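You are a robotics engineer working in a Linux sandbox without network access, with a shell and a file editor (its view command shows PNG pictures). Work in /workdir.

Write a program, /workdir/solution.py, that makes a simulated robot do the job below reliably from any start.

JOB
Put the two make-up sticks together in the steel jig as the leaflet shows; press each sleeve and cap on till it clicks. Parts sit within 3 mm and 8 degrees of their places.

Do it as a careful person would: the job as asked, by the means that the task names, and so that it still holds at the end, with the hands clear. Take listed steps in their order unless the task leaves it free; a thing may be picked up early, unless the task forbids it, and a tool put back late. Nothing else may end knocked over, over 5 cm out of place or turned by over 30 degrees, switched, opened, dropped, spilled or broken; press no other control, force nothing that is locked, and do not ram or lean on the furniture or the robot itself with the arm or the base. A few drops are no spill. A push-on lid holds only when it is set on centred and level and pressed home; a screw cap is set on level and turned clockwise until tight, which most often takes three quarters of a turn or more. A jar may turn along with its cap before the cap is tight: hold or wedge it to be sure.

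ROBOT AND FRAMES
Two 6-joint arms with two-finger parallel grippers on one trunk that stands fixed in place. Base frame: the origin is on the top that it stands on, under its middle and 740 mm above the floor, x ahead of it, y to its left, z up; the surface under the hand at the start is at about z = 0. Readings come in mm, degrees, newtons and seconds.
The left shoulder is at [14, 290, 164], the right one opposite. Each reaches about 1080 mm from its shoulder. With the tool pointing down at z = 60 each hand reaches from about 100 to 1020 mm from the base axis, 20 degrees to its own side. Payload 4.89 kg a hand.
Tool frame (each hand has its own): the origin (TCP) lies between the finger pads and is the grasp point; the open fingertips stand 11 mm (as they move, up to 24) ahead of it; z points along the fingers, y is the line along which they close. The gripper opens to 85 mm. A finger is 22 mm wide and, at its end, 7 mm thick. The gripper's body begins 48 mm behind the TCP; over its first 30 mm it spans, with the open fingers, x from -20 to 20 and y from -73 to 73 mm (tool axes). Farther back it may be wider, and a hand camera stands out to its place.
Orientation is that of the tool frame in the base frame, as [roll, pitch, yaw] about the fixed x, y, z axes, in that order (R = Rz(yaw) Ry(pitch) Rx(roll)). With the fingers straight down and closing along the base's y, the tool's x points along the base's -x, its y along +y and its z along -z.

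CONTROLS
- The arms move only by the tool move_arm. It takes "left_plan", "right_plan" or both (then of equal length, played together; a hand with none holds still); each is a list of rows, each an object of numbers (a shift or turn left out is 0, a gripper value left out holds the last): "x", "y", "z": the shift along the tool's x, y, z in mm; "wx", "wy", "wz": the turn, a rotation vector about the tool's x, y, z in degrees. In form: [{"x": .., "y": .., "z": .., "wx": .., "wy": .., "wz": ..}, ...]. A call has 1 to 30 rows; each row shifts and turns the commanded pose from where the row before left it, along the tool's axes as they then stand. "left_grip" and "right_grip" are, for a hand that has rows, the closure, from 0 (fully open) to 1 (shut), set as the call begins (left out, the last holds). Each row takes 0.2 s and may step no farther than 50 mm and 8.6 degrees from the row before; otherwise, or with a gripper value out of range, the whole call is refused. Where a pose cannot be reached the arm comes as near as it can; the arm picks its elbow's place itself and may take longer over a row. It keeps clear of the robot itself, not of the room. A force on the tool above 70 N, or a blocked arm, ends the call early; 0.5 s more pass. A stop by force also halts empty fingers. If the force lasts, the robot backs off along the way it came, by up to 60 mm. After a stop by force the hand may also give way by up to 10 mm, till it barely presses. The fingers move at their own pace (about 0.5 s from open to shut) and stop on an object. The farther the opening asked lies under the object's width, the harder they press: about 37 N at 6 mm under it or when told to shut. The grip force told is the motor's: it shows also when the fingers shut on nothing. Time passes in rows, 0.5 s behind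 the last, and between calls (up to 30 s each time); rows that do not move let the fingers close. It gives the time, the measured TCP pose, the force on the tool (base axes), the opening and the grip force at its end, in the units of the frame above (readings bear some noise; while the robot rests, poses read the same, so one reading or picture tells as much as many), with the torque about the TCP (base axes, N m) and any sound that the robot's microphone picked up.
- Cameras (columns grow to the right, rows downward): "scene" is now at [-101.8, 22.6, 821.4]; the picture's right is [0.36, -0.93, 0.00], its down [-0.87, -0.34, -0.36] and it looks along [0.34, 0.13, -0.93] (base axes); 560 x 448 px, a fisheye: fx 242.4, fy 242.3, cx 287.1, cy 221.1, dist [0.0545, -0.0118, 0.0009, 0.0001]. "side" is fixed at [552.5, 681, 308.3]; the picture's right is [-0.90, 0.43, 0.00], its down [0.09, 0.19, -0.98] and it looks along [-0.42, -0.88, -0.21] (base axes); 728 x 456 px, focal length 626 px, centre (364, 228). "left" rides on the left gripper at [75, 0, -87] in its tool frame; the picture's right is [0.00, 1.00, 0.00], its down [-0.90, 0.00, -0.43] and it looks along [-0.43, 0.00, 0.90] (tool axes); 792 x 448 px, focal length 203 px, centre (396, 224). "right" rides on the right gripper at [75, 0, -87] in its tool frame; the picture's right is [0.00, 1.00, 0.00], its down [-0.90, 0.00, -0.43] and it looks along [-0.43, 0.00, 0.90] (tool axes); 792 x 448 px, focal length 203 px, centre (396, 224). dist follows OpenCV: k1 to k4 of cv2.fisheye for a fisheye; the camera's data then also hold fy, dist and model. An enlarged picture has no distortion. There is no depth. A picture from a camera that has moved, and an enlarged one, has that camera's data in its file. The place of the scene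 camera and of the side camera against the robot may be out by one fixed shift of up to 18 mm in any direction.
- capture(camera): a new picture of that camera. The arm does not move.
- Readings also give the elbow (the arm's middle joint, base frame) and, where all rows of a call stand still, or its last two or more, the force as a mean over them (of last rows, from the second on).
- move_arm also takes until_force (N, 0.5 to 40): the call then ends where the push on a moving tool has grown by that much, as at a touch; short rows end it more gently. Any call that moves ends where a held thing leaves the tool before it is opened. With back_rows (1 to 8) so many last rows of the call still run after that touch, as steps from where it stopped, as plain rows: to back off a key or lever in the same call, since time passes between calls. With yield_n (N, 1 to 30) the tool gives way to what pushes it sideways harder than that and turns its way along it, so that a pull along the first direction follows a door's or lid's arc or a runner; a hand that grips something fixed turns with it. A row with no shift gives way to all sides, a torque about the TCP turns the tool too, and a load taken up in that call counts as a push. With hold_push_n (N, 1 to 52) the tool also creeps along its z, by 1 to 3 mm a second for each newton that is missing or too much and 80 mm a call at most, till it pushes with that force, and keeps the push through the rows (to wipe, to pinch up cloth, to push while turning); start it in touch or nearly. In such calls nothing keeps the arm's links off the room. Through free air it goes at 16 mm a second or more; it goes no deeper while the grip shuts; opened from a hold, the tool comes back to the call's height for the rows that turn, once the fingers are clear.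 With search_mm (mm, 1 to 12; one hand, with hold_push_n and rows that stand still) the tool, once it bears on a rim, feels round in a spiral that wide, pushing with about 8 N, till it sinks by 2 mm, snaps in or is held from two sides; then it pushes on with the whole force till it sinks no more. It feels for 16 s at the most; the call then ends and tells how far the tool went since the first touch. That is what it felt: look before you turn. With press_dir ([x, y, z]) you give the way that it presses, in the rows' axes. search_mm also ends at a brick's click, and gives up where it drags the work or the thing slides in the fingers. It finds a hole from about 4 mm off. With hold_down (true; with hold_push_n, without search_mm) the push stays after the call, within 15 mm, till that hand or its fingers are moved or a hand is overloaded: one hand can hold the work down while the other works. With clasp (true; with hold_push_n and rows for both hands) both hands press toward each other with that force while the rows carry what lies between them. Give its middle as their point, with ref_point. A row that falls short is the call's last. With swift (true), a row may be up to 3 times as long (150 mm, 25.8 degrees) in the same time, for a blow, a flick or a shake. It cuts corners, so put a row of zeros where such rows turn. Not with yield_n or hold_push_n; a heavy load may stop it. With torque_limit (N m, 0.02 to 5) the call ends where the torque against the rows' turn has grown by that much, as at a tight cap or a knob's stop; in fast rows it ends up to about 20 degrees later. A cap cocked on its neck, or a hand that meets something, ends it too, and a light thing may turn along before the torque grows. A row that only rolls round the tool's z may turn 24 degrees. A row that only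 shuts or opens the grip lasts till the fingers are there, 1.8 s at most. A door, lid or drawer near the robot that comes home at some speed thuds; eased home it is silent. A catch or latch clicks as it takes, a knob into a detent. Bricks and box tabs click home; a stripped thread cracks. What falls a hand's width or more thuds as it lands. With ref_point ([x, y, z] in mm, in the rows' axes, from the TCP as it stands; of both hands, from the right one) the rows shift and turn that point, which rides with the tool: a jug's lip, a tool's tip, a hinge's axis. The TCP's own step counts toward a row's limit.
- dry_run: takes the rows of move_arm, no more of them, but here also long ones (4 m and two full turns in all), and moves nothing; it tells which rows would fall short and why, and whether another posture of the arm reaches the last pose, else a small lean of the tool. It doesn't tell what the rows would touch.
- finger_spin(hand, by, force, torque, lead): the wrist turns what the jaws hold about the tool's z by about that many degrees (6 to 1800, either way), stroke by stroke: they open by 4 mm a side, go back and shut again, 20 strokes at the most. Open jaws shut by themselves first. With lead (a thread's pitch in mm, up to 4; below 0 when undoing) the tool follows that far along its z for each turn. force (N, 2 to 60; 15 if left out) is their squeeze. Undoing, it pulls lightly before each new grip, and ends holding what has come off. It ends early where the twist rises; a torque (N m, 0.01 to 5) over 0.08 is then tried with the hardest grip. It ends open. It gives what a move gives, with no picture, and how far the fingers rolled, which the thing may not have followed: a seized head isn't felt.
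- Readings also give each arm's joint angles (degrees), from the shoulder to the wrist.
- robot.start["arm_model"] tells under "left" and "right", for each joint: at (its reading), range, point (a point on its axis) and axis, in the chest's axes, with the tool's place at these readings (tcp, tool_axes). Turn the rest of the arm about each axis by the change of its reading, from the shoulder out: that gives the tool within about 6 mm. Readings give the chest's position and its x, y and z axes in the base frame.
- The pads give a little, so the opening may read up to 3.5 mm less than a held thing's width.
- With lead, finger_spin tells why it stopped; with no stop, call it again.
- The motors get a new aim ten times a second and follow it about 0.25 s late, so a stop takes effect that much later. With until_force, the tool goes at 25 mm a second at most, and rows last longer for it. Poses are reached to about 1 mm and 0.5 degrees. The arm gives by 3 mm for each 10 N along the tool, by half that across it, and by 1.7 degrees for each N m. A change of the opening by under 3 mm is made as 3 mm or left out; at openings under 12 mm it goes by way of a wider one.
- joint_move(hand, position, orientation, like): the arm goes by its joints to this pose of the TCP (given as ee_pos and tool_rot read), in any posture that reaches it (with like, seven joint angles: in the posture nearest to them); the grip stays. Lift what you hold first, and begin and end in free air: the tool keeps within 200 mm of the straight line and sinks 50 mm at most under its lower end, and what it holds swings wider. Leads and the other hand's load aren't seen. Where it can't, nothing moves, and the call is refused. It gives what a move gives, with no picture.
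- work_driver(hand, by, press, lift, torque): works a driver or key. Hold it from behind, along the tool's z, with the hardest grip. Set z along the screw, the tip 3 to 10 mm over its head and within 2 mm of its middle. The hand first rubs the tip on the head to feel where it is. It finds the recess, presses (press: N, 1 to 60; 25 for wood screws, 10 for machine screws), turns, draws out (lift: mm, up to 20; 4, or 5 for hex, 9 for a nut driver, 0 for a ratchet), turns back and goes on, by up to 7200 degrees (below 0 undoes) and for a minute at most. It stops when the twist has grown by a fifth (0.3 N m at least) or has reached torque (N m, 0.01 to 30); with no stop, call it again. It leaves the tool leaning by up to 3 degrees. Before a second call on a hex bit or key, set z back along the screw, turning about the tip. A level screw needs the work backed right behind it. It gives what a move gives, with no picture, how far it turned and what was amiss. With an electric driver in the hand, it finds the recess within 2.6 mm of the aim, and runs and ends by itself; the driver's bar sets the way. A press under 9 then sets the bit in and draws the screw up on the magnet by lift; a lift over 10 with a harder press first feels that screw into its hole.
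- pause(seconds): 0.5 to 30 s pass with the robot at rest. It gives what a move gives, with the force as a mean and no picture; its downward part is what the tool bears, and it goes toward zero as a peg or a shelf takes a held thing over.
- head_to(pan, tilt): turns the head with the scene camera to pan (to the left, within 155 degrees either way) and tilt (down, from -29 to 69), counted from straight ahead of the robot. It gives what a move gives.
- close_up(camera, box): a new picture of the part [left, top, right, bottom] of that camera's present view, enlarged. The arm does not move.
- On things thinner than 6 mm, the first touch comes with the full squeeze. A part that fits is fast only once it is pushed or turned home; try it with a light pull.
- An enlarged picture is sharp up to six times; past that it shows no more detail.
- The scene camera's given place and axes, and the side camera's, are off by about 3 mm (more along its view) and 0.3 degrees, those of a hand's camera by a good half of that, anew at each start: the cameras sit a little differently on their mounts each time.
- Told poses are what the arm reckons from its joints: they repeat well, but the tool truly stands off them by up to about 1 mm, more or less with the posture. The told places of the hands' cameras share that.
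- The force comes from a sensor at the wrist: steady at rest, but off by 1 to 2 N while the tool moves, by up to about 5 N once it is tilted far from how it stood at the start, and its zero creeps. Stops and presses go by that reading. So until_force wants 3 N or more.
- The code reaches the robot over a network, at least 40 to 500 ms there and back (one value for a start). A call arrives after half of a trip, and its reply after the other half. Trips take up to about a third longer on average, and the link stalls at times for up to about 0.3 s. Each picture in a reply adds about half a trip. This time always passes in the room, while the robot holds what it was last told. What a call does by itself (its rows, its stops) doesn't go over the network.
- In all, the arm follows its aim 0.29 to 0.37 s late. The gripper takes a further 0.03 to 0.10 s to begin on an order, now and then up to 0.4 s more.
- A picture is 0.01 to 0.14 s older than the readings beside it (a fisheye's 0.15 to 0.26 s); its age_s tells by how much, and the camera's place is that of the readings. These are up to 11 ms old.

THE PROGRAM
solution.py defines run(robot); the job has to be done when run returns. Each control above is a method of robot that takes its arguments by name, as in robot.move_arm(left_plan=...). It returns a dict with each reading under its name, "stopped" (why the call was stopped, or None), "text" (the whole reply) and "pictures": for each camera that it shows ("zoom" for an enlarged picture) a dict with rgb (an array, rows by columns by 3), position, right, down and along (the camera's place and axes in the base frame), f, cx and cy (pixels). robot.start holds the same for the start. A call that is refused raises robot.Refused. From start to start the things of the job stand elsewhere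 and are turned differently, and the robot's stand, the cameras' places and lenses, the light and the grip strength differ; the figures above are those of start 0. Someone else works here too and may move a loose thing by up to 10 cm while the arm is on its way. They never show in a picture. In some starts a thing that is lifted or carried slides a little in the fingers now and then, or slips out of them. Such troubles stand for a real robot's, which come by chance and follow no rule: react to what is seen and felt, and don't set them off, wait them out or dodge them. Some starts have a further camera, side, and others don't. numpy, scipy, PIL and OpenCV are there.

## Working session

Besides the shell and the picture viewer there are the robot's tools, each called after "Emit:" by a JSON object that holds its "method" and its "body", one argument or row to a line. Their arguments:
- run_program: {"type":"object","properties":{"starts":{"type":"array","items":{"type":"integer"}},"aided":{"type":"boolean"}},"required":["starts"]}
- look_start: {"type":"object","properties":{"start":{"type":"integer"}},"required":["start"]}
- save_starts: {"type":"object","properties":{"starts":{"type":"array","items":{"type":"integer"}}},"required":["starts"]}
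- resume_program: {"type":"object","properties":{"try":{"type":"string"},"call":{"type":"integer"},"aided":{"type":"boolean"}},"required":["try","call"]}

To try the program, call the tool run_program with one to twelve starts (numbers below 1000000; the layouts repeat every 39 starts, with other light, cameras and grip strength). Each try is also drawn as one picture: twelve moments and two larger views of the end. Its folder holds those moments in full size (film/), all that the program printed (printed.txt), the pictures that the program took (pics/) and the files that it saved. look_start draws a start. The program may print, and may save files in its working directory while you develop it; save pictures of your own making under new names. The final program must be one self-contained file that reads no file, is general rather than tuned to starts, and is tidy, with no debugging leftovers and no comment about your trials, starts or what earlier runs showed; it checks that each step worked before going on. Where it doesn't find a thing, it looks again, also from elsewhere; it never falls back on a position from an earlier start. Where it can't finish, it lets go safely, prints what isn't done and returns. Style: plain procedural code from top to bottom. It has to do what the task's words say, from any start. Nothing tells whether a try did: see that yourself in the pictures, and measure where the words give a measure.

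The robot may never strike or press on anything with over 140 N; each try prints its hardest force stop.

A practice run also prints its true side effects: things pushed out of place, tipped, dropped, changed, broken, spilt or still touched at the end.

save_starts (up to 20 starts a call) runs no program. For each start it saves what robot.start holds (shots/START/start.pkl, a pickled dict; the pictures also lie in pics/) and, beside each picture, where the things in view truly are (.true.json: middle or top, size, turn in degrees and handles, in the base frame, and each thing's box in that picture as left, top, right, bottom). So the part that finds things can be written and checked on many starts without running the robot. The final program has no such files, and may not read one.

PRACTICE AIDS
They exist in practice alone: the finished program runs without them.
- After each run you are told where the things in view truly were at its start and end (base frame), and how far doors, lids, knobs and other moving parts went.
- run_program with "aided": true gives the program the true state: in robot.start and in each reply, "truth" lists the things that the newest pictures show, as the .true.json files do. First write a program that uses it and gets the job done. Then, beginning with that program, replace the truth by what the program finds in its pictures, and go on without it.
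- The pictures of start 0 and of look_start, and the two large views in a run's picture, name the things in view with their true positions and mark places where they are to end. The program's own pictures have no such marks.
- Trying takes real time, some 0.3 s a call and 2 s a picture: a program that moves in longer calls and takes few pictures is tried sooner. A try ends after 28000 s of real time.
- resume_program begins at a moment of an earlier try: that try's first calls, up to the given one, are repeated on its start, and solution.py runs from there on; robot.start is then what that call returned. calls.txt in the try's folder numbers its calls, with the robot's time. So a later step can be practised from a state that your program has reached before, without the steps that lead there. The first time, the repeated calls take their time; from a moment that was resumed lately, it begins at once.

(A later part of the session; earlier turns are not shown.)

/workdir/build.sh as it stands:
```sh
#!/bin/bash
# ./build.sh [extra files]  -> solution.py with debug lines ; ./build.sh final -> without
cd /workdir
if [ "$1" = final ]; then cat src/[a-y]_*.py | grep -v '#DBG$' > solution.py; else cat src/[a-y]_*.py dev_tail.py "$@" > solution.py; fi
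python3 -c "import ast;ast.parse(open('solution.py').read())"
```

```bash
cd /workdir && cat src/g_look.py src/h_plan.py
```

```text
# ---------------------------------------------------------------- looking


def look(job, hand, point, half, without_fingers=True):
    """A studied close picture of the place, with the hand's own fingers blanked out if asked."""
    view = study(close_view(job, hand, point, half), job.colour[hand])
    if without_fingers:
        p, R = tool_pose(job, hand)
        balls = gripper_balls(job.now[hand + "_width"])
        free = np.ones(view["rgb"].shape[:2], np.uint8)
        for side in (-1, 1):
            finger = balls[(side * balls[:, 1] > 0) & (balls[:, 2] > -50)]
            corners = finger[:, None, :3] + (finger[:, None, 3:] + 2.5) * np.r_[np.eye(3), -np.eye(3)]
            pixels = project(view, p + corners.reshape(-1, 3) @ R.T)
            cv2.fillConvexPoly(free, cv2.convexHull(pixels.astype(np.int32)), 0)
        view["gradients"] *= free[..., None]
        view["colours"]["black"] *= free
    return view


def jig_curves(view, middles, turns, sides):
    """The edges of the jig's top and of its pockets in a picture, for each place and turn of the jig."""
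    corners = JIG_HALF * np.array([(1, 1), (-1, 1), (-1, -1), (1, -1), (1, 1)])
    curves = [np.concatenate([np.linspace(a, b, 14) for a, b in zip(corners, corners[1:])])]
    circle = level(np.linspace(0, 2 * np.pi, 49))[:, :2]
    curves += [POCKET_RADIUS[stick] * circle + (0, side * POCKET_ASIDE) for stick, side in sides.items()]
    x, y = level(turns)[:, None], level(turns + np.pi / 2)[:, None]
    return [project(view, middles[:, None] + curve[:, :1] * x + curve[:, 1:] * y) for curve in curves]


def fit_jig(job, view, sides, reach):
    """The jig near its place on the board: its score and the middles of its top and of its pockets' mouths."""
    middle = from_board(job, JIG_ON_BOARD, JIG_TOP)
    scale = pixels_per_mm(view, middle)

    def score(states, blur):
        curves = jig_curves(view, states[:, :3], states[:, 3], sides)
        return sum(weight * edge_along(view, *pieces(curve), blur) for weight, curve in zip((1, 2, 2), curves)) / (
            100 * view["f"] / ((states[:, :3] - view["position"]) @ view["along"]))

    turn = np.arctan2(job.board_axes[1, 0], job.board_axes[0, 0])
    states = np.array([(*(middle + (x, y, 0)), turn) for x in (-reach, 0, reach) for y in (-reach, 0, reach)])
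    for blur, size in ((round(1.2 * scale, 1), 2.0), (round(0.4 * scale, 1), 0.8), (1.0, 0.3)):
        states, scores = climb(lambda s: score(s, blur), states, size * np.array([1, 1, 1, 0.01]))
    best = states[scores.argmax()]
    dbg_curves(job, "jig", view, [c[0] for c in jig_curves(view, best[None, :3], best[3:], sides)])  #DBG
    return scores.max(), best[:3], {stick: best[:3] + side * POCKET_ASIDE * level(best[3] + np.pi / 2)
                                    for stick, side in sides.items()}


def upright_fit(view, name, centre, spread, sunk=0.0, axis=UP):
    """The score and the centre of a part near this place whose axis is known."""
    scale = pixels_per_mm(view, centre)
    ray = unit(centre - view["position"])
    ways = np.array([*square_to(ray), 3 * ray])
    states = spread * np.array([(x, y, 0) for x in (-1, 0, 1) for y in (-1, 0, 1)], float)
    for blur, size in ((round(0.7 * scale, 1), 1.0), (round(0.3 * scale, 1), 0.4), (1.0, 0.15)):
        states, scores = climb(lambda s: likeness(view, PARTS[name], centre + s @ ways, np.tile(axis, (len(s), 1)), blur, sunk)
                               - 0.2 * s[:, 2] ** 2 / 9, states, size)
    return scores.max(), centre + states[scores.argmax()] @ ways


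def held_fit(view, name, centre, axis, R):
    """The score, centre and axis of a held part, which may have slid and turned between the pads."""
    scale = pixels_per_mm(view, centre)
    across = np.cross(R[:, 1], axis)

    def poses(states):
        return centre + states[:, :3] @ R.T, np.cos(states[:, 3:]) * axis + np.sin(states[:, 3:]) * across

    def score(states, blur):
        return likeness(view, PARTS[name], *poses(states), blur) - 0.01 * states[:, 1] ** 2

    states = np.array([(x, 0, z, turn) for x in (-5, 0, 5) for z in (0, 6) for turn in (-0.5, 0, 0.5)], float)
    for blur, size in ((round(1.0 * scale, 1), 2.0), (round(0.4 * scale, 1), 0.8), (1.2, 0.3)):
        states, scores = climb(lambda s: score(s, blur), states, size * np.array([1, 0.5, 1.5, 0.05]))
        states = states[np.argsort(-scores)[:8]]
    return scores.max(), *(value[0] for value in poses(states))


def settled(job, view, name, centre, axis):
    """A fitted pose, made plumb or level if it nearly is, and slid along the line of sight onto its support."""
    if abs(axis[2]) > np.cos(np.radians(9)):
        axis = np.sign(axis[2]) * UP
    elif abs(axis[2]) < np.sin(np.radians(6)):
        axis = unit(axis * (1, 1, 0))
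    ray = unit(centre - view["position"])
    centres = centre + np.linspace(-5, 5, 41)[:, None] * ray
    floating = misfit_with_support(job, PARTS[name], centres, np.tile(axis, (41, 1)))[0]
    return centres[np.argmin(np.abs(floating) + 0.05 * np.abs(np.linspace(-5, 5, 41)))], axis


def find_board(job):
    """Find the board from above with both hands' cameras, then the jig on it from close by."""
    seen = {}
    for hand in HANDS:
        seen[hand] = board_in(job.robot.capture(camera=hand)["pictures"][hand])
        job.ncall += 1  #DBG
    if None in seen.values():
        return False
    turn = np.mean([board[1] for board in seen.values()])
    job.board = np.mean([board[0] for board in seen.values()], 0)
    job.board_axes = np.array([level(turn), level(turn + np.pi / 2)])[:, :2].T
    job.colour = {hand: board[2] for hand, board in seen.items()}
    middle = from_board(job, JIG_ON_BOARD, JIG_TOP)
    for hand, azimuth in itertools.product(sorted(HANDS, key=lambda h: -HANDS[h] * middle[1]), (np.pi, np.pi / 2, -np.pi / 2)):
        R = tool_axes(-UP, level(np.array(azimuth)))
        p = middle + 120 * UP - 50 * R[:, 0]
        if room_at(job, hand, p, R, 85)[0] > 5 and all(park(job, h) for h in HANDS if h != hand) and travel(job, hand, p, R):
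            view = look(job, hand, middle, 70)
            fits = [(fit_jig(job, view, sides, 6), sides) for sides in ({"black": 1, "pink": -1}, {"black": -1, "pink": 1})]
            (score, found, pockets), job.sides = max(fits, key=lambda fit: fit[0][0])
            dbg(job, "jig", [fit[0][0].round(2) for fit in fits], found, found - middle)  #DBG
            if score > 1.5:
                job.board = job.board + (found - middle)[:2]
                job.pockets = {stick: np.r_[pocket[:2], JIG_TOP] for stick, pocket in pockets.items()}
                job.drift = {hand: np.r_[job.board - board[0], 0] for hand, board in seen.items()}
                return True
    return False


def survey(job):
    """Find all loose parts anew from above."""
    views = []
    if all([park(job, hand) for hand in HANDS]):
        for hand in HANDS:
            view = table_view(job, hand)
            views.append(study(dict(view, position=view["position"] + job.drift[hand]), job.colour[hand]))
    found = parts_in(job, views, [name for name in PARTS if name not in job.seated])
    job.poses = {name: job.poses[name] for name in job.seated}
    job.poses.update({name: settled(job, views[0], name, *pose) for name, pose in found.items()})
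    for view in views: dbg_fit(job, "survey", view, [(n, *p) for n, p in found.items()])  #DBG
    dbg(job, "survey", {n: (job.poses[n][0].round().tolist(), round(tilt_of(job.poses[n][1]))) for n in found})  #DBG


def look_again(job, hand, name):
    """Measure a loose part from close by; False if it is not there."""
    centre, _ = job.poses[name]
    view = look(job, hand, centre, 48)
    seen = [s for s in sightings(job, [view], PARTS[name].sections[-1][3]) if np.linalg.norm((s[2] - centre)[:2]) < 45]
    fits = [resting_fit(job, [view], name, sighting) for sighting in seen]
    fits = [fit for fit in fits if fit[0] > LEAST_SCORE and np.linalg.norm(fit[1] - centre) < 14]
    if not fits:
        dbg_fit(job, "missing " + name, view, [(name, *job.poses[name])])  #DBG
        return False
    score, centre, axis = max(fits, key=lambda fit: fit[0])
    dbg_fit(job, "close " + name, view, [(name, centre, axis)])  #DBG
    dbg(job, "close", name, score, centre, tilt_of(axis), "moved", centre - job.poses[name][0])  #DBG
    job.poses[name] = settled(job, view, name, centre, axis)
    return True


# ---------------------------------------------------------------- choosing a grip

STAND_OFF, CARRY_HEIGHT = 75.0, 150.0
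ROUND_THE_CLOCK = np.radians(np.arange(0, 360, 15))


def fitting(job, hand, name, p, R, spare):
    """The room for tool poses at which the fingers are to be both shut on the part and open by `spare` mm."""
    width = 2 * PARTS[name].radius
    room = room_at(job, hand, p, R, width + spare, name)
    fits = room > 0
    if fits.any():
        room[fits] = np.minimum(room[fits], room_at(job, hand, p[fits], R[fits], width, name))
    return room


def clear_way(job, hand, name, p, R, spare):
    """Whether the tool can come to this pose along its fingers and leave it upward."""
    back = np.array([10, 22, 40, STAND_OFF])[:, None] * R[:, 2]
    up = np.array([0.15, 0.4, 0.7, 1.0])[:, None] * (CARRY_HEIGHT - p[2]) * UP
    return room_at(job, hand, np.r_[p - back, p + up], [R] * 8, 2 * PARTS[name].radius + spare, name).min() > 0


def grips_on(name, centre, axis, leans):
    """Tool poses whose pads lie along the part, leaning by these angles from its axis, and how well each holds."""
    part = PARTS[name]
    tip = tip_reach(2 * part.radius)
    firm = part.sections[0][1]
    if leans == [0]:
        places = [(KINDS[part.kind].tips, 0)]
    else:
        places = list(itertools.product(firm * np.array([0.3, 0.45, 0.6, 0.75]), (-1, 1.5, 4, 8)))
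    roll, lean, height, depth = np.array([(a, b, *c) for a in ROUND_THE_CLOCK for b in np.radians(leans) for c in places]).T
    u, v = square_to(axis)
    y = np.cos(roll)[:, None] * u + np.sin(roll)[:, None] * v
    z = np.sin(lean)[:, None] * np.cross(axis, y) - np.cos(lean)[:, None] * axis
    R = np.stack([np.cross(y, z), y, z], -1)
    p = centre + (height - part.length / 2)[:, None] * axis + (depth - tip)[:, None] * z
    heights = np.arange(0.5, firm)
    core = (centre + (heights - part.length / 2)[:, None] * axis - p[:, None]) @ R
    on_pad = (np.abs(core[..., 0]) < 11) & (core[..., 2] < tip) & (core[..., 2] > tip - 37)
    contact = on_pad.sum(1)
    off_middle = np.abs(on_pad @ heights / np.maximum(contact, 1) - 0.55 * part.length)
    merit = 0.4 * np.minimum(contact, 22) - 0.15 * off_middle - 6 * np.abs(y[:, 2]) - 3 * np.abs(np.abs(lean) - np.pi / 4)
    usable = (contact >= 9) & (z[:, 2] < -0.4)
    return p[usable], R[usable], merit[usable]


def rests_for(job, hand, name, centre, axis, standing):
    """The best tool pose at which a part, held at this pose in the tool's frame, is set down on a free spot."""
    part = PARTS[name]
    grid = np.array([(x, y) for x in (-110, 45, 75, 100) for y in range(-240, 241, 40)], float)
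    spots = from_board(job, grid, BOARD_TOP + 3)
    reach = part.radius if standing else np.hypot(part.radius, part.length / 2)
    free = (to_furniture(job, spots + 3.1 * UP, reach + 4) > 6) & (to_parts(job, spots, name) > reach + 25)
    spots = spots[free] + ((part.length / 2 if standing else part.radius) - 3) * UP
    side = np.cross([0.0, 1.0, 0.0], axis)
    aims = [(UP, level(np.array(a + np.pi / 2))) if standing else (level(np.array(a)), level(np.array(a + np.pi / 2)))
            for a in ROUND_THE_CLOCK[::2]]
    turns = [np.array([a, s * b, np.cross(s * b, a)]).T @ np.array([axis, (0, 1, 0), side]) for a, b in aims for s in (1, -1)]
    turns = np.array([R for R in turns if R[2, 2] < -0.3]).reshape(-1, 3, 3)
    R = np.tile(turns, (len(spots), 1, 1))
    spots = np.repeat(spots, len(turns), 0)
    for drop in (0, 3, 7):
        p = spots + drop * UP - R @ centre
        room = fitting(job, hand, name, p, R, 16)
        merit = np.minimum(room, 15) - 0.02 * np.linalg.norm(spots - job.pockets[part.stick] - (70, 0, 0), axis=1)
        for i in np.argsort(-merit)[:40]:
            if room[i] > 2 and clear_way(job, hand, name, p[i], R[i], 16):
                return Record(p=p[i], R=R[i], drop=drop)
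    return None


def choose_grip(job, name, hands=HANDS):
    """The best way to take a loose part: to put it in, else to stand it up, else to lay it down elsewhere."""
    centre, axis = job.poses[name]
    axes = [axis, -axis] if PARTS[name].kind == "sleeve" else [axis]
    for purpose, leans in (("put in", [0]), ("stand", [30, 45, 60]), ("lay", [60, 90, 120, 135])):
        options = []
        for hand, axis in itertools.product(hands, axes):
            p, R, merit = grips_on(name, centre, axis, leans if leans == [0] else leans + [-lean for lean in leans])
            merit = merit + HANDS[hand] * centre[1] / 150 + job.dice.normal(0, 0.1 + job.tries, len(p))
            merit -= 1.5 * np.abs(joints_for(job, hand, p, R)[0][:, 5] - present_joints(job, hand)[5]) / np.pi
            for spare in (16, 9):
                room = fitting(job, hand, name, p, R, spare)
                options += [(merit[i] + min(room[i], 8) + spare / 4, hand, p[i], R[i], spare, axis)
                            for i in np.flatnonzero(room > 0)]
        for _, hand, p, R, spare, axis in sorted(options, key=lambda option: -option[0])[:40]:
            grip = Record(purpose=purpose, hand=hand, p=p, R=R, spare=spare, centre=(centre - p) @ R, axis=axis @ R)
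            if clear_way(job, hand, name, p, R, spare):
                rest = purpose == "put in" or rests_for(job, hand, name, grip.centre, grip.axis, purpose == "stand")
                if rest is True or (rest and rest.drop == 0):
                    return grip
    return None
```

```bash
cd /workdir && cat src/i_work.py dev_tail.py
```

```text
# ---------------------------------------------------------------- handling a part

GIVE = np.array([0.15, 0.15, 0.3])  # mm for each newton, along the tool's axes


def force_on(job, hand):
    return np.array(job.now[hand + "_ft_force"], float)


def ease(job, hand, free_force):
    """Take back the push that the tool has gained since it was free."""
    for _ in range(3):
        p, R = tool_pose(job, hand)
        push = force_on(job, hand) - free_force
        if np.linalg.norm(push) < 4:
            return
        slide(job, hand, p + R @ (GIVE * (push @ R)), step=4)


def holding(job, hand, name):
    return abs(job.now[hand + "_width"] - 2 * PARTS[name].radius + 0.5) < 2.0


def rise(job, hand):
    p, _ = tool_pose(job, hand)
    return p[2] > CARRY_HEIGHT - 3 or slide(job, hand, np.r_[p[:2], CARRY_HEIGHT])


def let_go(job, hand, name, spare=16):
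    """Open the fingers and draw them back clear of the part."""
    set_opening(job, hand, 2 * PARTS[name].radius + spare)
    job.held = None
    p, R = tool_pose(job, hand)
    slide(job, hand, p - 60 * R[:, 2], step=15)
    rise(job, hand)


def take(job, name, grip):
    """Close the fingers on the part and lift it; True if it is in the hand."""
    hand = grip.hand
    set_opening(job, hand, 2 * PARTS[name].radius + grip.spare)
    free_force = force_on(job, hand)
    if not slide(job, hand, grip.p, grip.R, step=5, until_force=6):
        ease(job, hand, free_force)
    short = np.linalg.norm(tool_pose(job, hand)[0] - grip.p)
    dbg(job, "take", name, grip.purpose, hand, "short", short, "spare", grip.spare, "tool z", grip.R[:, 2], "x", grip.R[:, 0])  #DBG
    if short < 4:
        p, R = tool_pose(job, hand)
        centre, axis = grip.p + grip.R @ grip.centre, grip.R @ grip.axis
        grip.centre, grip.axis = ((centre - p) @ R) * (1, 0, 1), unit((axis @ R) * (1, 0, 1))
        set_opening(job, hand, 2 * PARTS[name].radius - KINDS[PARTS[name].kind].squeeze)
        play(job, hand, [{}])
        dbg(job, "  width", job.now[hand + "_width"], "grip", job.now[hand + "_gripper_force"], "F", force_on(job, hand) - free_force)  #DBG
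    if short >= 4 or not holding(job, hand, name):
        let_go(job, hand, name, grip.spare)
        return False
    job.held, job.grip = name, grip
    del job.poses[name]
    return rise(job, hand) and holding(job, hand, name)


def look_in_hand(job, name, grip):
    """Measure how the part sits between the fingers; gives the picture, or None if the part is not seen."""
    p, R = tool_pose(job, grip.hand)
    centre, axis = p + R @ grip.centre, R @ grip.axis
    view = look(job, grip.hand, centre, PARTS[name].length / 2 + 10, without_fingers=False)
    score, centre, axis = held_fit(view, name, centre, axis, R)
    dbg_fit(job, "held " + name, view, [(name, centre, axis)])  #DBG
    dbg(job, "held", name, score, "shift", (centre - p) @ R - grip.centre, "turn", np.degrees(np.cross(grip.axis, axis @ R)[1]))  #DBG
    if score < LEAST_SCORE or not holding(job, grip.hand, name):
        return None
    if axis @ R @ grip.axis < np.cos(np.radians(4)):
        grip.axis = axis @ R
    else:
        score, centre = upright_fit(view, name, centre, 0.5, axis=R @ grip.axis)
        dbg(job, "  straight", score, "shift", (centre - p) @ R - grip.centre)  #DBG
    grip.centre = (centre - p) @ R
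    return view


def set_down(job, name, grip, standing):
    """Stand or lay the held part on a free spot of the board; True if it is there."""
    hand = grip.hand
    for _ in range(3):
        rest = rests_for(job, hand, name, grip.centre, grip.axis, standing)
        if rest is None or not travel(job, hand, np.r_[rest.p[:2], CARRY_HEIGHT], rest.R):
            return False
        axis = grip.axis
        if not look_in_hand(job, name, grip):
            return False
        if axis @ grip.axis > np.cos(np.radians(3)):
            break
    p, R = rest.p, rest.R
    height = BOARD_TOP + (PARTS[name].length / 2 if standing else PARTS[name].radius)
    p = np.r_[p[:2], height - (R @ grip.centre)[2]]
    if not slide(job, hand, p + (9 + rest.drop) * UP, R, step=5, until_force=8):
        return False
    free_force = force_on(job, hand)
    slide(job, hand, p - 6 * UP, R, step=1.2, until_force=3.5)
    dbg(job, "set down", name, "at", tool_pose(job, hand)[0] - p, "F", force_on(job, hand) - free_force)  #DBG
    ease(job, hand, free_force)
    p, R = tool_pose(job, hand)
    job.poses[name] = np.r_[(p + R @ grip.centre)[:2], height], unit((R @ grip.axis) * ((0, 0, 1) if standing else (1, 1, 0)))
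    let_go(job, hand, name)
    return True


# ---------------------------------------------------------------- putting a part in


def stack_of(job, stick):
    return [name for name in job.seated if PARTS[name].stick == stick]


def top_of(job, stick):
    """The height of the highest thing at this stick's pocket."""
    return max([JIG_TOP] + [KINDS[PARTS[name].kind].seat + PARTS[name].length for name in stack_of(job, stick)])


def tool_height(name, foot):
    """The height of the TCP when the part is held for putting in with its foot at this height."""
    part = PARTS[name]
    return foot + KINDS[part.kind].tips + tip_reach(2 * part.radius)


def aim_at_seat(job, hand, name):
    """Measure where the part is to go, with the empty hand just where it will bring the part.

    Seat and part are then seen along the same rays, so that the camera's errors cancel.
    Gives the seat's place and the tool's axes, or None.
    """
    part = PARTS[name]
    pocket, below = job.pockets[part.stick], stack_of(job, part.stick)
    inward = unit(from_board(job, JIG_ON_BOARD, JIG_TOP) - pocket)
    top = top_of(job, part.stick)
    for turn in np.radians([0, 30, -30, 180, 150, -150, 60, -60, 120, -120, 90, -90]):
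        R = tool_axes(-UP, Rotation.from_rotvec(turn * UP).apply(inward))
        heights = (CARRY_HEIGHT, tool_height(name, top), tool_height(name, KINDS[part.kind].seat))
        places = np.array([(*pocket[:2], z) for z in heights])
        if room_at(job, hand, places, [R] * 3, 2 * part.radius + 16).min() < 2:
            continue
        set_opening(job, hand, 70)
        if not (travel(job, hand, places[0] + 10 * UP, R) and slide(job, hand, places[1] + 2 * UP, R, step=20)):
            continue
        if below:
            under = PARTS[below[-1]]
            centre = job.poses[below[-1]][0]
            view = look(job, hand, centre + 8 * UP, under.length / 2 + 8)
            sunk = (JIG_TOP if under.kind == "base" else KINDS["cap"].seat) - KINDS[under.kind].seat
            score, seat = upright_fit(view, below[-1], centre, 2.0, sunk)
            dbg_fit(job, "seat " + name, view, [(below[-1], seat, UP)])  #DBG
            seat = seat + (top - centre[2]) * UP
        else:
            score, _, pockets = fit_jig(job, look(job, hand, pocket, 40), job.sides, 2)
            seat = pockets[part.stick]
        dbg(job, "seat", name, hand, "turn", round(np.degrees(turn)), score, seat - np.r_[pocket[:2], top])  #DBG
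        rise(job, hand)
        if score > LEAST_SCORE:
            return seat, R
    return None


def lower_in(job, hand, name, at_rim, R):
    """Lower the held part from where its foot is level with the rim to its seat; gives how much is still to go."""
    part = PARTS[name]
    goal = at_rim - (top_of(job, part.stick) - KINDS[part.kind].seat) * UP
    slide(job, hand, at_rim + 5 * UP, R, step=5, until_force=8)
    free_force = force_on(job, hand)
    slide(job, hand, at_rim - 4 * UP, R, step=1.0, until_force=4)
    dbg(job, "  rim", tool_pose(job, hand)[0] - at_rim, "F", force_on(job, hand) - free_force)  #DBG
    if not job.now["stopped"]:
        slide(job, hand, goal - 4 * UP, R, step=1.5, until_force=6)
        dbg(job, "  down", tool_pose(job, hand)[0] - goal, "F", force_on(job, hand) - free_force)  #DBG
    if tool_pose(job, hand)[0][2] - goal[2] > 4:
        play(job, hand, [{}, {}], hold_push_n=10, search_mm=3)
        dbg(job, "  search", tool_pose(job, hand)[0] - goal, "F", force_on(job, hand) - free_force, job.now["text"].splitlines()[0])  #DBG
    return tool_pose(job, hand)[0][2] - goal[2], free_force


def press_home(job, hand, name, free_force):
    """Press the sleeve or cap on till it clicks; True if it did."""
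    for push in (12, 18, 24, 30, 36):
        if any("snap" in line for line in job.heard):
            break
        z = tool_pose(job, hand)[0][2]
        play(job, hand, [{}] * 6, hold_push_n=push)
        dbg(job, "  press", push, "dz", tool_pose(job, hand)[0][2] - z, "F", force_on(job, hand) - free_force)  #DBG
    return any("snap" in line for line in job.heard)


def put_in(job, name, grip, seat, R):
    """Bring the held part to its seat and put it in; True if it sits there."""
    hand, part = grip.hand, PARTS[name]
    if not travel(job, hand, np.r_[seat[:2], CARRY_HEIGHT + 10], R) or not look_in_hand(job, name, grip):
        return False
    if tilt_of(R @ grip.axis) > 4:
        return False
    job.heard = []
    foot = grip.centre - grip.axis * part.length / 2
    to_go, free_force = lower_in(job, hand, name, seat - R @ foot, R)
    done = to_go < 4 and (part.kind in ("base", "refill") or press_home(job, hand, name, free_force))
    ease(job, hand, free_force)
    dbg(job, "put in", name, done, "to go", to_go, "F", force_on(job, hand) - free_force)  #DBG
    if not done:
        rise(job, hand)
        return False
    job.seated.append(name)
    job.poses[name] = np.r_[job.pockets[part.stick][:2], KINDS[part.kind].seat + part.length / 2], UP
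    let_go(job, hand, name)
    return True


def come_close(job, name):
    """Choose a grip, go near and look again till the grip fits what is seen there; gives the grip or None."""
    grip = choose_grip(job, name)
    for _ in range(4):
        if grip is None:
            return None
        hand = grip.hand
        if not all(park(job, other) for other in HANDS if other != hand):
            return None
        if grip.purpose == "put in" and hand not in job.seats:
            job.seats[hand] = aim_at_seat(job, hand, name)
            if job.seats[hand] is None:
                del job.seats[hand]
                return None
        set_opening(job, hand, 60)
        if not travel(job, hand, grip.p - STAND_OFF * grip.R[:, 2], grip.R) or not look_again(job, hand, name):
            return None
        near = grip
        grip = refitted(job, name, grip) or choose_grip(job, name)
        if grip and grip.hand == hand and np.trace(grip.R.T @ near.R) > 2.9 and np.linalg.norm(grip.p - near.p) < 12:
            return grip if slide(job, hand, grip.p - 45 * grip.R[:, 2], grip.R) else None
    return None


def refitted(job, name, grip):
    """The same grip on the part as it is now seen, if that still fits."""
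    centre, axis = job.poses[name]
    before = grip.R @ grip.axis
    if PARTS[name].kind == "sleeve" and axis @ before < 0:
        axis = -axis
    if axis @ before < np.cos(np.radians(15)):
        return None
    R = Rotation.from_rotvec(np.cross(before, axis)).as_matrix() @ grip.R
    p = centre - R @ grip.centre
    if fitting(job, grip.hand, name, p[None], R[None], grip.spare)[0] > 0:
        return Record(**dict(vars(grip), p=p, R=R))
    return None


def fetch_and_put_in(job, name):
    """One go at a part, from wherever it lies to its seat; True if it is seated."""
    job.seats = {}
    for _ in range(4):
        grip = come_close(job, name) if name in job.poses else None
        if grip is None or not take(job, name, grip):
            return False
        if grip.purpose == "put in" and put_in(job, name, grip, *job.seats[grip.hand]):
            return True
        if not holding(job, grip.hand, name) or not set_down(job, name, grip, grip.purpose != "lay"):
            return False
    return False


def run(robot):
    start = robot.start
    job = Record(robot=robot, now=start, heard=[], poses={}, seated=[], held=None, tries=0,
                 dice=np.random.default_rng(0), board=np.array([300.0, 0.0]), board_axes=np.eye(2),
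                 shoulder={hand: np.add(start["chest position"], start["arm_model"][hand]["point"][0]) for hand in HANDS})
    for hand in HANDS:
        slide(job, hand, np.r_[tool_pose(job, hand)[0][:2], 400.0], step=40)
    if not (all([park(job, hand) for hand in HANDS]) and find_board(job)):
        print("Not done: the jig was not found.")
        return
    for name in PARTS:
        for job.tries in range(3):
            survey(job)
            if fetch_and_put_in(job, name):
                break
            if job.held and holding(job, job.grip.hand, name):
                print("stuck with", name)
                return
            job.held = None
        else:
            print("Not done:", ", ".join(name for name in PARTS if name not in job.seated))
            break
    for hand in HANDS:
        park(job, hand)


np.set_printoptions(precision=2, suppress=True, linewidth=200)
LOG = []
def dbg(job, *a):
    LOG.append(f"{job.now['time']:6.1f} c{getattr(job,'ncall',0):<3d} " + " ".join(f"{x:.2f}" if isinstance(x, (float, np.floating)) else str(x) for x in a))
    open("log.txt", "w").write("\n".join(LOG) + "\n")
def dbg_fit(job, tag, view, items):
    img = view["rgb"].copy()
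    for name, c, a in items:
        part = PARTS[name]; u, v = square_to(a); t = np.linspace(0, 2 * np.pi, 40)[:, None]
        for low, high, r, *_ in part.sections:
            for h in (low, high):
                P = project(view, c + a * (h - part.length / 2) + r * (np.cos(t) * u + np.sin(t) * v))
                cv2.polylines(img, [np.round(P * 16).astype('i4')], False, (255, 255, 0) if h == part.length else (0, 255, 0), 1, cv2.LINE_AA, 4)
    dbg_save(job, tag, view, img)
def dbg_curves(job, tag, view, curves):
    img = view["rgb"].copy()
    for P in curves:
        cv2.polylines(img, [np.round(P * 16).astype('i4')], False, (0, 255, 0), 1, cv2.LINE_AA, 4)
    dbg_save(job, tag, view, img)
def dbg_save(job, tag, view, img):
    import pickle
    job.nfit = getattr(job, "nfit", 0) + 1
    name = f"f{job.nfit:03d}_{tag.replace(' ', '_')}"
    cv2.putText(img, name, (4, 20), 0, 0.7, (255, 255, 0), 2)
    cv2.imwrite(name + ".jpg", img[..., ::-1], [1, 88])
    state = {k: getattr(job, k, None) for k in ("poses", "seated", "board", "board_axes", "shoulder", "colour", "pockets", "held", "grip", "ncall")}
    state["now"] = {k: v for k, v in job.now.items() if k not in ("pictures", "truth")}
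    pickle.dump((state, {k: view[k] for k in ("position", "right", "down", "along", "f", "cx", "cy")}), open(name + ".pkl", "wb"))
    dbg(job, "pic", name)
```

```bash
cd /workdir && ./build.sh && ls runs
```

```text
003_start0
004_start0
005_start0
006_start0
007_start0
008_start0
009_start16
009_start3
009_start8
010_start12
010_start14
010_start19
010_start2
010_start21
010_start22
010_start27
010_start30
010_start36
010_start4
011_start0
```

Emit:
{"method": "run_program", "body": {
  "starts": [0,1]
}}

```text
start 0: the program ran to its end; ended at 739 s after 335 calls; force stops 0; side effects: sticks blush cap is still touched; picture: runs/012_start0/film.png
truly, at the start (base frame, mm): black twist base middle [282.0, 174.0, 18.0], turned 121.0 degrees; foundation refill middle [314.0, 240.0, 28.0], turned -88.0 degrees; pink twist base middle [371.0, -437.0, 10.0], turned -48.0 degrees; blush refill middle [192.0, -193.0, 32.0], turned 95.0 degrees; slim gold sleeve middle [436.0, 129.0, 19.0], turned 160.0 degrees; black stick cap middle [410.0, 48.0, 21.0], turned 116.0 degrees; wide gold sleeve middle [223.0, -258.0, 26.0], turned -112.0 degrees; pink stick cap middle [209.0, -354.0, 25.0], turned -117.0 degrees; stick leaflet middle [597.0, -154.0, 133.0], turned -94.0 degrees; blue work board middle [316.0, -105.0, 7.0], turned -90.0 degrees; steel jig middle [286.0, -105.0, 18.0], turned -90.0 degrees
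truly, at the end (base frame, mm): black twist base middle [285.0, -72.0, 30.0], turned 85.0 degrees; foundation refill middle [285.0, -73.0, 55.0], turned 1.0 degrees; pink twist base middle [286.0, -138.0, 30.0], turned 177.0 degrees; blush refill middle [286.0, -138.0, 51.0], turned -30.0 degrees; slim gold sleeve middle [285.0, -72.0, 57.0], turned 73.0 degrees; black stick cap middle [285.0, -72.0, 65.0], turned -83.0 degrees; wide gold sleeve middle [286.0, -138.0, 53.0], turned -127.0 degrees; pink stick cap middle [354.0, -146.0, 31.0], turned -120.0 degrees; blue work board middle [316.0, -105.0, 7.0], turned -90.0 degrees; steel jig middle [286.0, -106.0, 18.0], turned -90.0 degrees; stick leaflet middle [597.0, -154.0, 133.0], turned -94.0 degrees
stuck with pink cap

start 1: the program ran to its end; ended at 603 s after 258 calls; force stops 0; side effects: sticks foundation sleeve is still touched; picture: runs/012_start1/film.png
truly, at the start (base frame, mm): black twist base middle [293.0, 99.0, 18.0], turned 178.0 degrees; foundation refill middle [395.0, 59.0, 36.0], turned 153.0 degrees; pink twist base middle [268.0, -272.0, 18.0], turned -26.0 degrees; blush refill middle [429.0, -39.0, 32.0], turned 48.0 degrees; slim gold sleeve middle [397.0, 241.0, 19.0], turned -176.0 degrees; black stick cap middle [396.0, 117.0, 21.0], turned -75.0 degrees; wide gold sleeve middle [227.0, 169.0, 26.0], turned -115.0 degrees; pink stick cap middle [441.0, 21.0, 25.0], turned 117.0 degrees; stick leaflet middle [595.0, -12.0, 133.0], turned -85.0 degrees; blue work board middle [316.0, -5.0, 7.0], turned -90.0 degrees; steel jig middle [286.0, -5.0, 18.0], turned -90.0 degrees
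truly, at the end (base frame, mm): black twist base middle [286.0, 27.0, 30.0], turned -52.0 degrees; foundation refill middle [287.0, 27.0, 55.0], turned -86.0 degrees; pink twist base middle [286.0, -39.0, 30.0], turned -116.0 degrees; blush refill middle [286.0, -39.0, 51.0], turned -86.0 degrees; slim gold sleeve middle [367.0, 34.0, 144.0], turned 151.0 degrees; black stick cap middle [395.0, 116.0, 21.0], turned -160.0 degrees; wide gold sleeve middle [227.0, 169.0, 26.0], turned -115.0 degrees; pink stick cap middle [440.0, 20.0, 25.0], turned -161.0 degrees; steel jig middle [286.0, -5.0, 18.0], turned -90.0 degrees; blue work board middle [316.0, -5.0, 7.0], turned -90.0 degrees; stick leaflet middle [595.0, -12.0, 133.0], turned -85.0 degrees
stuck with slim sleeve
```

```bash
cd /workdir; grep -v ' pic ' runs/012_start0/log.txt | cut -c1-220
```

```text
  11.9 c8   jig [np.float64(3.55), np.float64(1.5)] [ 285.98 -105.67   27.3 ] [ 1.52 -2.56 -0.7 ]
  16.1 c11  survey {'pink base': ([372.0, -438.0, 10.0], 0), 'pink cap': ([209.0, -355.0, 25.0], 90), 'foundation refill': ([316.0, 238.0, 28.0], 0), 'black base': ([286.0, 170.0, 20.0], 21), 'black cap': ([410.0, 46.0, 
  39.6 c15  seat black base right turn 0 1.39 [ 0.54  0.27 -0.75]
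  45.3 c19  close black base 1.49 [281.65 173.19  18.44] 4.85 moved [-4.3   2.99 -2.03]
  48.5 c22  close black base 1.19 [281.84 175.98   9.64] 0.33 moved [ 0.16  2.74 -8.31]
  54.0 c25  take black base put in right short 0.49 spare 16 tool z [ 0.  0. -1.] x [ 0.26 -0.97  0.  ]
  56.1 c27    width 26.40 grip 21.80 F [0.1 0.1 0.3]
  60.1 c30  held black base 0.84 shift [ 1.51 -0.11 -6.15] turn -1.73
  60.1 c30    straight 0.76 shift [ 2.61  0.12 -8.46]
  67.3 c32    ! stopped in row 6 (right hand): the force on the tool changed by as much as was asked; the commanded pose now lies on the row's line, as far along as the tool got []
  67.3 c32    rim [ 0.9  -0.    0.92] F [-0.4 -0.2  0.6]
  74.7 c33    ! stopped in row 2 (right hand): it sank and bears again, or is held from two sides; the commanded pose is now the measured one []
  74.7 c33    search [ 0.6  -1.6   6.42] F [0.4 0.7 0.5] time: 74.7
  74.7 c33  put in black base False to go 6.42 F [0.4 0.7 0.5]
  79.8 c36  held black base 1.01 shift [ 0.06  0.74 -2.59] turn -5.12
  83.9 c38  held black base 1.09 shift [ 0.27 -0.55  1.11] turn 2.68
  83.9 c38    straight 0.96 shift [ 0.73 -0.53  0.59]
  92.2 c40    ! stopped in row 10 (right hand): the force on the tool changed by as much as was asked; the commanded pose now lies on the row's line, as far along as the tool got []
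  92.2 c40  set down black base at [ 0.19 -0.99  1.95] F [-0.2  0.3  0.6]
  98.9 c46  close black base 1.54 [361.8  -67.9   18.11] 1.14 moved [ 0.08 -0.46  0.11]
 104.3 c49  take black base put in right short 0.54 spare 16 tool z [ 0.  0. -1.] x [ 0.26 -0.97  0.  ]
 107.0 c51    width 26.40 grip 20.90 F [ 0.5 -0.4  0.1]
 110.1 c54  held black base 1.03 shift [ 0.07 -0.12 -0.23] turn -2.28
 110.1 c54    straight 0.82 shift [-0.3  -0.12  0.21]
 117.6 c56    ! stopped in row 9 (right hand): the force on the tool changed by as much as was asked; the commanded pose now lies on the row's line, as far along as the tool got []
 117.6 c56    rim [ 0.44 -0.61 -0.65] F [ 0.6 -1.1 -0.4]
 123.4 c57    ! stopped in row 2 (right hand): it sank and bears again, or is held from two sides; the commanded pose is now the measured one []
 123.4 c57    search [ 0.94 -1.51  0.05] F [-0.6  1.3  0.8] time: 123.4
 123.4 c57  put in black base True to go 0.05 F [-0.6  1.3  0.8]
 130.9 c63  survey {'pink base': ([372.0, -438.0, 10.0], 0), 'pink cap': ([209.0, -355.0, 25.0], 90), 'foundation refill': ([316.0, 238.0, 28.0], 0), 'black cap': ([410.0, 46.0, 21.0], 90), 'blush refill': ([193.0, -195.
 152.2 c67  seat pink base right turn 0 1.31 [ 0.92 -0.55 -0.92]
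 157.9 c71  close pink base 1.86 [ 371.01 -437.18   10.75] 1.38 moved [-0.55  0.44  0.69]
 163.0 c74  take pink base put in right short 0.70 spare 16 tool z [ 0.  0. -1.] x [-0.71  0.71  0.  ]
 165.0 c76    width 29.70 grip 0.10 F [-0.7 -0.3 -0.1]
 172.9 c82  survey {'pink base': ([418.0, -477.0, 10.0], 0), 'pink cap': ([209.0, -355.0, 25.0], 90), 'foundation refill': ([316.0, 238.0, 28.0], 0), 'black cap': ([410.0, 46.0, 21.0], 90), 'blush refill': ([193.0, -195.
 194.4 c86  seat pink base right turn 0 1.31 [ 1.09 -0.53 -0.78]
 202.1 c90  close pink base 1.85 [ 416.67 -478.04   10.9 ] 1.81 moved [-0.84 -0.77  0.93]
 207.3 c93  take pink base put in right short 0.48 spare 16 tool z [ 0.  0. -1.] x [-0.71 -0.71  0.  ]
 209.8 c95    width 33.70 grip 21.00 F [0.1 0.5 0. ]
 216.2 c98  held pink base 1.37 shift [-1.75 -0.11  0.31] turn -0.65
 216.2 c98    straight 1.29 shift [-1.76 -0.11  0.27]
 223.9 c100   ! stopped in row 10 (right hand): the force on the tool changed by as much as was asked; the commanded pose now lies on the row's line, as far along as the tool got []
 223.9 c100   rim [-0.11 -0.18 -0.92] F [-0.1  0.6  0.4]
 231.0 c101   ! stopped in row 2 (right hand): it sank and bears again, or is held from two sides; the commanded pose is now the measured one []
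 231.0 c101   search [-1.21 -0.58 -0.02] F [-0.4  0.   0.6] time: 231.0
 231.0 c101 put in pink base True to go -0.02 F [-0.4  0.   0.6]
 238.5 c107 survey {'pink cap': ([209.0, -355.0, 25.0], 90), 'foundation refill': ([316.0, 238.0, 28.0], 0), 'black cap': ([410.0, 46.0, 21.0], 90), 'blush refill': ([193.0, -195.0, 32.0], 0), 'slim sleeve': ([437.0, 126
 257.4 c111 seat foundation refill left turn 0 0.91 [-1.03 -2.19  2.15]
 263.4 c115 close foundation refill 1.37 [312.14 240.71  29.08] 1.60 moved [-3.75  2.48  0.99]
 268.9 c118 take foundation refill put in left short 0.81 spare 16 tool z [ 0.  0. -1.] x [-1.  0.  0.]
 271.1 c120   width 17.20 grip 18.50 F [ 0.1  0.1 -0.4]
 276.2 c123 held foundation refill 1.11 shift [ 2.45  1.03 -2.6 ] turn 2.65
 276.2 c123   straight 1.04 shift [ 2.69  1.04 -3.54]
 282.8 c125   rim [ 0.06  0.59 -3.68] F [ 0.1 -0.5  0.3]
 285.2 c126   ! stopped in row 9 (left hand): the force on the tool changed by as much as was asked; the commanded pose now lies on the row's line, as far along as the tool got []
 285.2 c126   down [ 0.16 -0.71  1.02] F [ 0.3 -0.9  1.7]
 285.2 c126 put in foundation refill True to go 1.02 F [ 0.3 -0.9  1.7]
 293.1 c132 survey {'pink cap': ([209.0, -355.0, 25.0], 90), 'black cap': ([410.0, 47.0, 21.0], 90), 'slim sleeve': ([436.0, 127.0, 19.0], 90), 'wide sleeve': ([224.0, -259.0, 25.0], 0), 'blush refill': ([193.0, -194.0, 
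 310.9 c136 seat blush refill right turn 0 1.09 [0.12 0.21 0.9 ]
 317.8 c140 close blush refill 1.70 [ 191.52 -193.58   32.17] 1.01 moved [-1.41  0.64  0.17]
 323.0 c143 take blush refill put in right short 0.61 spare 16 tool z [ 0.  0. -1.] x [-0.87 -0.5   0.  ]
 325.2 c145   width 24.90 grip 17.00 F [-1.1  0.8  0.7]
 331.9 c148 held blush refill 1.76 shift [-0.5   0.11 15.65] turn -0.17
 331.9 c148   straight 1.75 shift [-0.49  0.12 15.69]
 338.2 c150   rim [ 0.19  0.01 -4.54] F [ 0.   0.5 -0.1]
 340.5 c151   ! stopped in row 9 (right hand): the force on the tool changed by as much as was asked; the commanded pose now lies on the row's line, as far along as the tool got []
 340.5 c151   down [0.59 0.31 0.56] F [-0.1 -0.8  1.6]
 340.5 c151 put in blush refill True to go 0.56 F [-0.1 -0.8  1.6]
 348.1 c157 survey {'pink cap': ([210.0, -356.0, 25.0], 90), 'black cap': ([411.0, 46.0, 21.0], 90), 'slim sleeve': ([437.0, 126.0, 19.0], 90), 'wide sleeve': ([224.0, -260.0, 26.0], 0)}
 365.0 c160 close slim sleeve 1.75 [435.01 129.96  18.45] 89.41 moved [-1.72  3.53 -0.44]
 370.5 c163 take slim sleeve stand left short 1.18 spare 16 tool z [ 0.23  0.45 -0.87] x [-0.39 -0.77 -0.5 ]
 373.2 c165   width 22.00 grip 36.10 F [-0.2  0.1  0.2]
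 380.2 c168 held slim sleeve 1.30 shift [ 0.44  0.01 -2.47] turn 1.07
 380.2 c168   straight 1.16 shift [ 0.32 -0.01 -2.82]
 388.1 c170   ! stopped in row 10 (left hand): the force on the tool changed by as much as was asked; the commanded pose now lies on the row's line, as far along as the tool got []
 388.1 c170 set down slim sleeve at [0.23 0.31 1.68] F [-0.1  0.2  1.2]
 400.3 c177 seat slim sleeve left turn 0 1.37 [-1.21 -1.57  3.02]
 407.3 c181 close slim sleeve 1.34 [361.54 -64.7   30.65] 0.91 moved [-0.77  2.62  1.15]
 412.6 c184 take slim sleeve put in left short 0.90 spare 16 tool z [ 0.  0. -1.] x [-0.71  0.71  0.  ]
 415.7 c186   width 22.00 grip 35.90 F [ 0.3 -0.1  0.2]
 422.2 c189 held slim sleeve 1.21 shift [ 0.9   1.42 -0.35] turn -0.94
 422.2 c189   straight 1.16 shift [0.36 1.39 0.39]
 427.2 c191   rim [ 0.67  0.3  -4.52] F [-0.3  0.6  0. ]
 428.8 c192   ! stopped in row 5 (left hand): the force on the tool changed by as much as was asked; the commanded pose now lies on the row's line, as far along as the tool got []
 428.8 c192   down [ 0.77  0.3  41.58] F [ 0.1  0.7 -0.6]
 438.2 c193   ! stopped in row 2 (left hand): it sank and bears again, or is held from two sides; the commanded pose is now the measured one []
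 438.2 c193   search [-2.63  1.2  -2.32] F [0.7 0.1 0.8] time: 438.2
 440.2 c194   press 12 dz -0.70 F [ 0.   0.7 11.9]
 442.1 c195   press 18 dz -0.20 F [ 0.6  2.3 17.1]
 444.1 c196   ! None ['heard: snap']
 444.1 c196   press 24 dz -2.50 F [-1.6  3.3 24. ]
 446.1 c198 put in slim sleeve True to go -2.32 F [ 0.7 -1.   2.7]
 454.0 c204 survey {'pink cap': ([209.0, -355.0, 25.0], 90), 'black cap': ([410.0, 46.0, 21.0], 90), 'wide sleeve': ([224.0, -259.0, 25.0], 0)}
 469.2 c208 seat wide sleeve left turn 0 1.70 [0.8  0.4  1.78]
 473.5 c212 close wide sleeve 1.58 [ 223.97 -257.73   26.02] 1.52 moved [-0.06  1.74  0.55]
 479.2 c215 take wide sleeve put in left short 0.34 spare 16 tool z [ 0.  0. -1.] x [-0.26  0.97  0.  ]
 481.9 c217   width 29.30 grip 35.80 F [-0.6  0.   0.3]
 485.1 c220 held wide sleeve 1.53 shift [-2.03  0.49  6.22] turn -0.46
 485.1 c220   straight 1.48 shift [-2.17  0.48  6.44]
 490.4 c222   rim [ 0.07 -0.3  -3.55] F [-0.4  0.1  0. ]
 496.4 c223   ! stopped in row 27 (left hand): the force on the tool changed by as much as was asked; the commanded pose now lies on the row's line, as far along as the tool got []
 496.4 c223   down [0.07 0.3  0.85] F [ 0.2 -1.   0.1]
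 498.4 c224   ! None ['heard: snap']
 498.4 c224   press 12 dz -4.50 F [-1.   0.8 13. ]
 500.3 c226 put in wide sleeve True to go 0.85 F [-0.1 -1.8  2.7]
 508.6 c232 survey {'pink cap': ([209.0, -355.0, 25.0], 90), 'black cap': ([410.0, 46.0, 21.0], 90)}
 520.5 c235 close black cap 1.79 [409.98  49.84  18.37] 90.26 moved [-0.23  3.44 -2.74]
 525.9 c238 take black cap stand left short 0.44 spare 16 tool z [-0.15  0.69 -0.71] x [-0.15  0.69  0.71]
 528.6 c240   width 26.40 grip 35.70 F [ 0.  -0.3 -0.1]
 535.9 c243 held black cap 1.72 shift [-0.51  1.03  0.76] turn 5.36
 541.2 c245 held black cap 1.93 shift [ 0.58 -0.46 -0.18] turn 0.10
 541.2 c245   straight 1.91 shift [ 0.62 -0.47 -0.22]
 549.1 c247   ! stopped in row 11 (left hand): the force on the tool changed by as much as was asked; the commanded pose now lies on the row's line, as far along as the tool got []
 549.1 c247 set down black cap at [-0.34  0.35  0.1 ] F [ 0.4 -0.5 -0.3]
 562.3 c254 seat black cap left turn 0 1.06 [-1.94 -0.81  1.36]
 569.8 c258 close black cap 1.36 [206.04 -66.51  33.08] 0.23 moved [ 1.04 -1.37  0.08]
 575.1 c261 take black cap put in left short 0.63 spare 16 tool z [ 0.  0. -1.] x [-0.5   0.87  0.  ]
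 577.8 c263   width 26.40 grip 36.00 F [-0.3  0.3 -0.2]
 584.7 c266 held black cap 1.30 shift [ 1.08  1.31 -0.2 ] turn 0.61
 584.7 c266   straight 1.32 shift [ 1.45  1.32 -0.67]
 589.9 c268   rim [ 0.28 -0.1  -3.5 ] F [-0.1 -0.4  0.2]
 596.3 c269   ! stopped in row 29 (left hand): the force on the tool changed by as much as was asked; the commanded pose now lies on the row's line, as far along as the tool got []
 596.3 c269   down [0.18 0.1  0.8 ] F [-0.1 -0.4  1.4]
 598.2 c270   press 12 dz -0.50 F [-0.6  0.1 12.2]
 600.1 c271   press 18 dz -0.20 F [-1.9  0.9 19.6]
 602.0 c272   ! None ['heard: snap']
 602.0 c272   press 24 dz -1.00 F [-2.9  2.3 24.3]
 604.1 c274 put in black cap True to go 0.80 F [ 0.1 -0.2  2.6]
 612.0 c280 survey {'pink cap': ([209.0, -355.0, 25.0], 90)}
 620.2 c283 close pink cap 2.62 [ 209.35 -353.66   26.3 ] 90.50 moved [0.19 1.49 1.38]
 625.5 c286 take pink cap lay right short 1.26 spare 16 tool z [-0.26 -0.04 -0.97] x [-0.14  0.99  0.  ]
 628.2 c288   width 33.70 grip 35.80 F [-0.1  0.8  0.3]
 633.3 c291 held pink cap 2.33 shift [ 1.35 -0.98 -0.49] turn 0.66
 633.3 c291   straight 2.21 shift [ 1.27 -0.95 -0.4 ]
 641.2 c293   ! stopped in row 10 (right hand): the force on the tool changed by as much as was asked; the commanded pose now lies on the row's line, as far along as the tool got []
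 641.2 c293 set down pink cap at [0.14 0.23 0.23] F [0.  0.2 0.7]
 655.1 c299 close pink cap 1.81 [ 362.39 -146.71   26.1 ] 90.46 moved [ 2.57 -0.32  1.1 ]
 660.5 c302 take pink cap stand right short 0.16 spare 16 tool z [-0.5   0.   -0.87] x [ 0.87 -0.01 -0.5 ]
 663.1 c304   width 33.70 grip 36.00 F [-0.7  0.5  0.5]
 670.1 c307 held pink cap 1.74 shift [ 0.2   0.34 -0.56] turn 0.13
 670.1 c307   straight 1.71 shift [ 0.11  0.37 -0.4 ]
 678.3 c309   ! stopped in row 10 (right hand): the force on the tool changed by as much as was asked; the commanded pose now lies on the row's line, as far along as the tool got []
 678.3 c309 set down pink cap at [ 0.29 -0.48  1.11] F [0.3 0.4 0.8]
 695.2 c317 seat pink cap right turn 0 0.82 [0.48 1.04 1.3 ]
 705.5 c322 close pink cap 1.74 [ 207.01 -147.92   30.02] 0.82 moved [ 1.03 -1.27  1.02]
 711.2 c325 take pink cap put in right short 0.42 spare 16 tool z [ 0.  0. -1.] x [ 0.71 -0.71  0.  ]
 713.9 c327   width 33.70 grip 36.40 F [ 0.2 -0.3  0.8]
 723.3 c331 held pink cap 1.18 shift [ 4.56 -0.28 -6.82] turn -9.77
 732.9 c334 held pink cap 1.09 shift [ 0.31  1.11 -3.29] turn -0.13
 732.9 c334   straight 1.07 shift [ 0.3   1.09 -3.31]
 738.6 c335   ! stopped in row 21 (right hand): the force on the tool changed by as much as was asked; the commanded pose now lies on the row's line, as far along as the tool got []
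```

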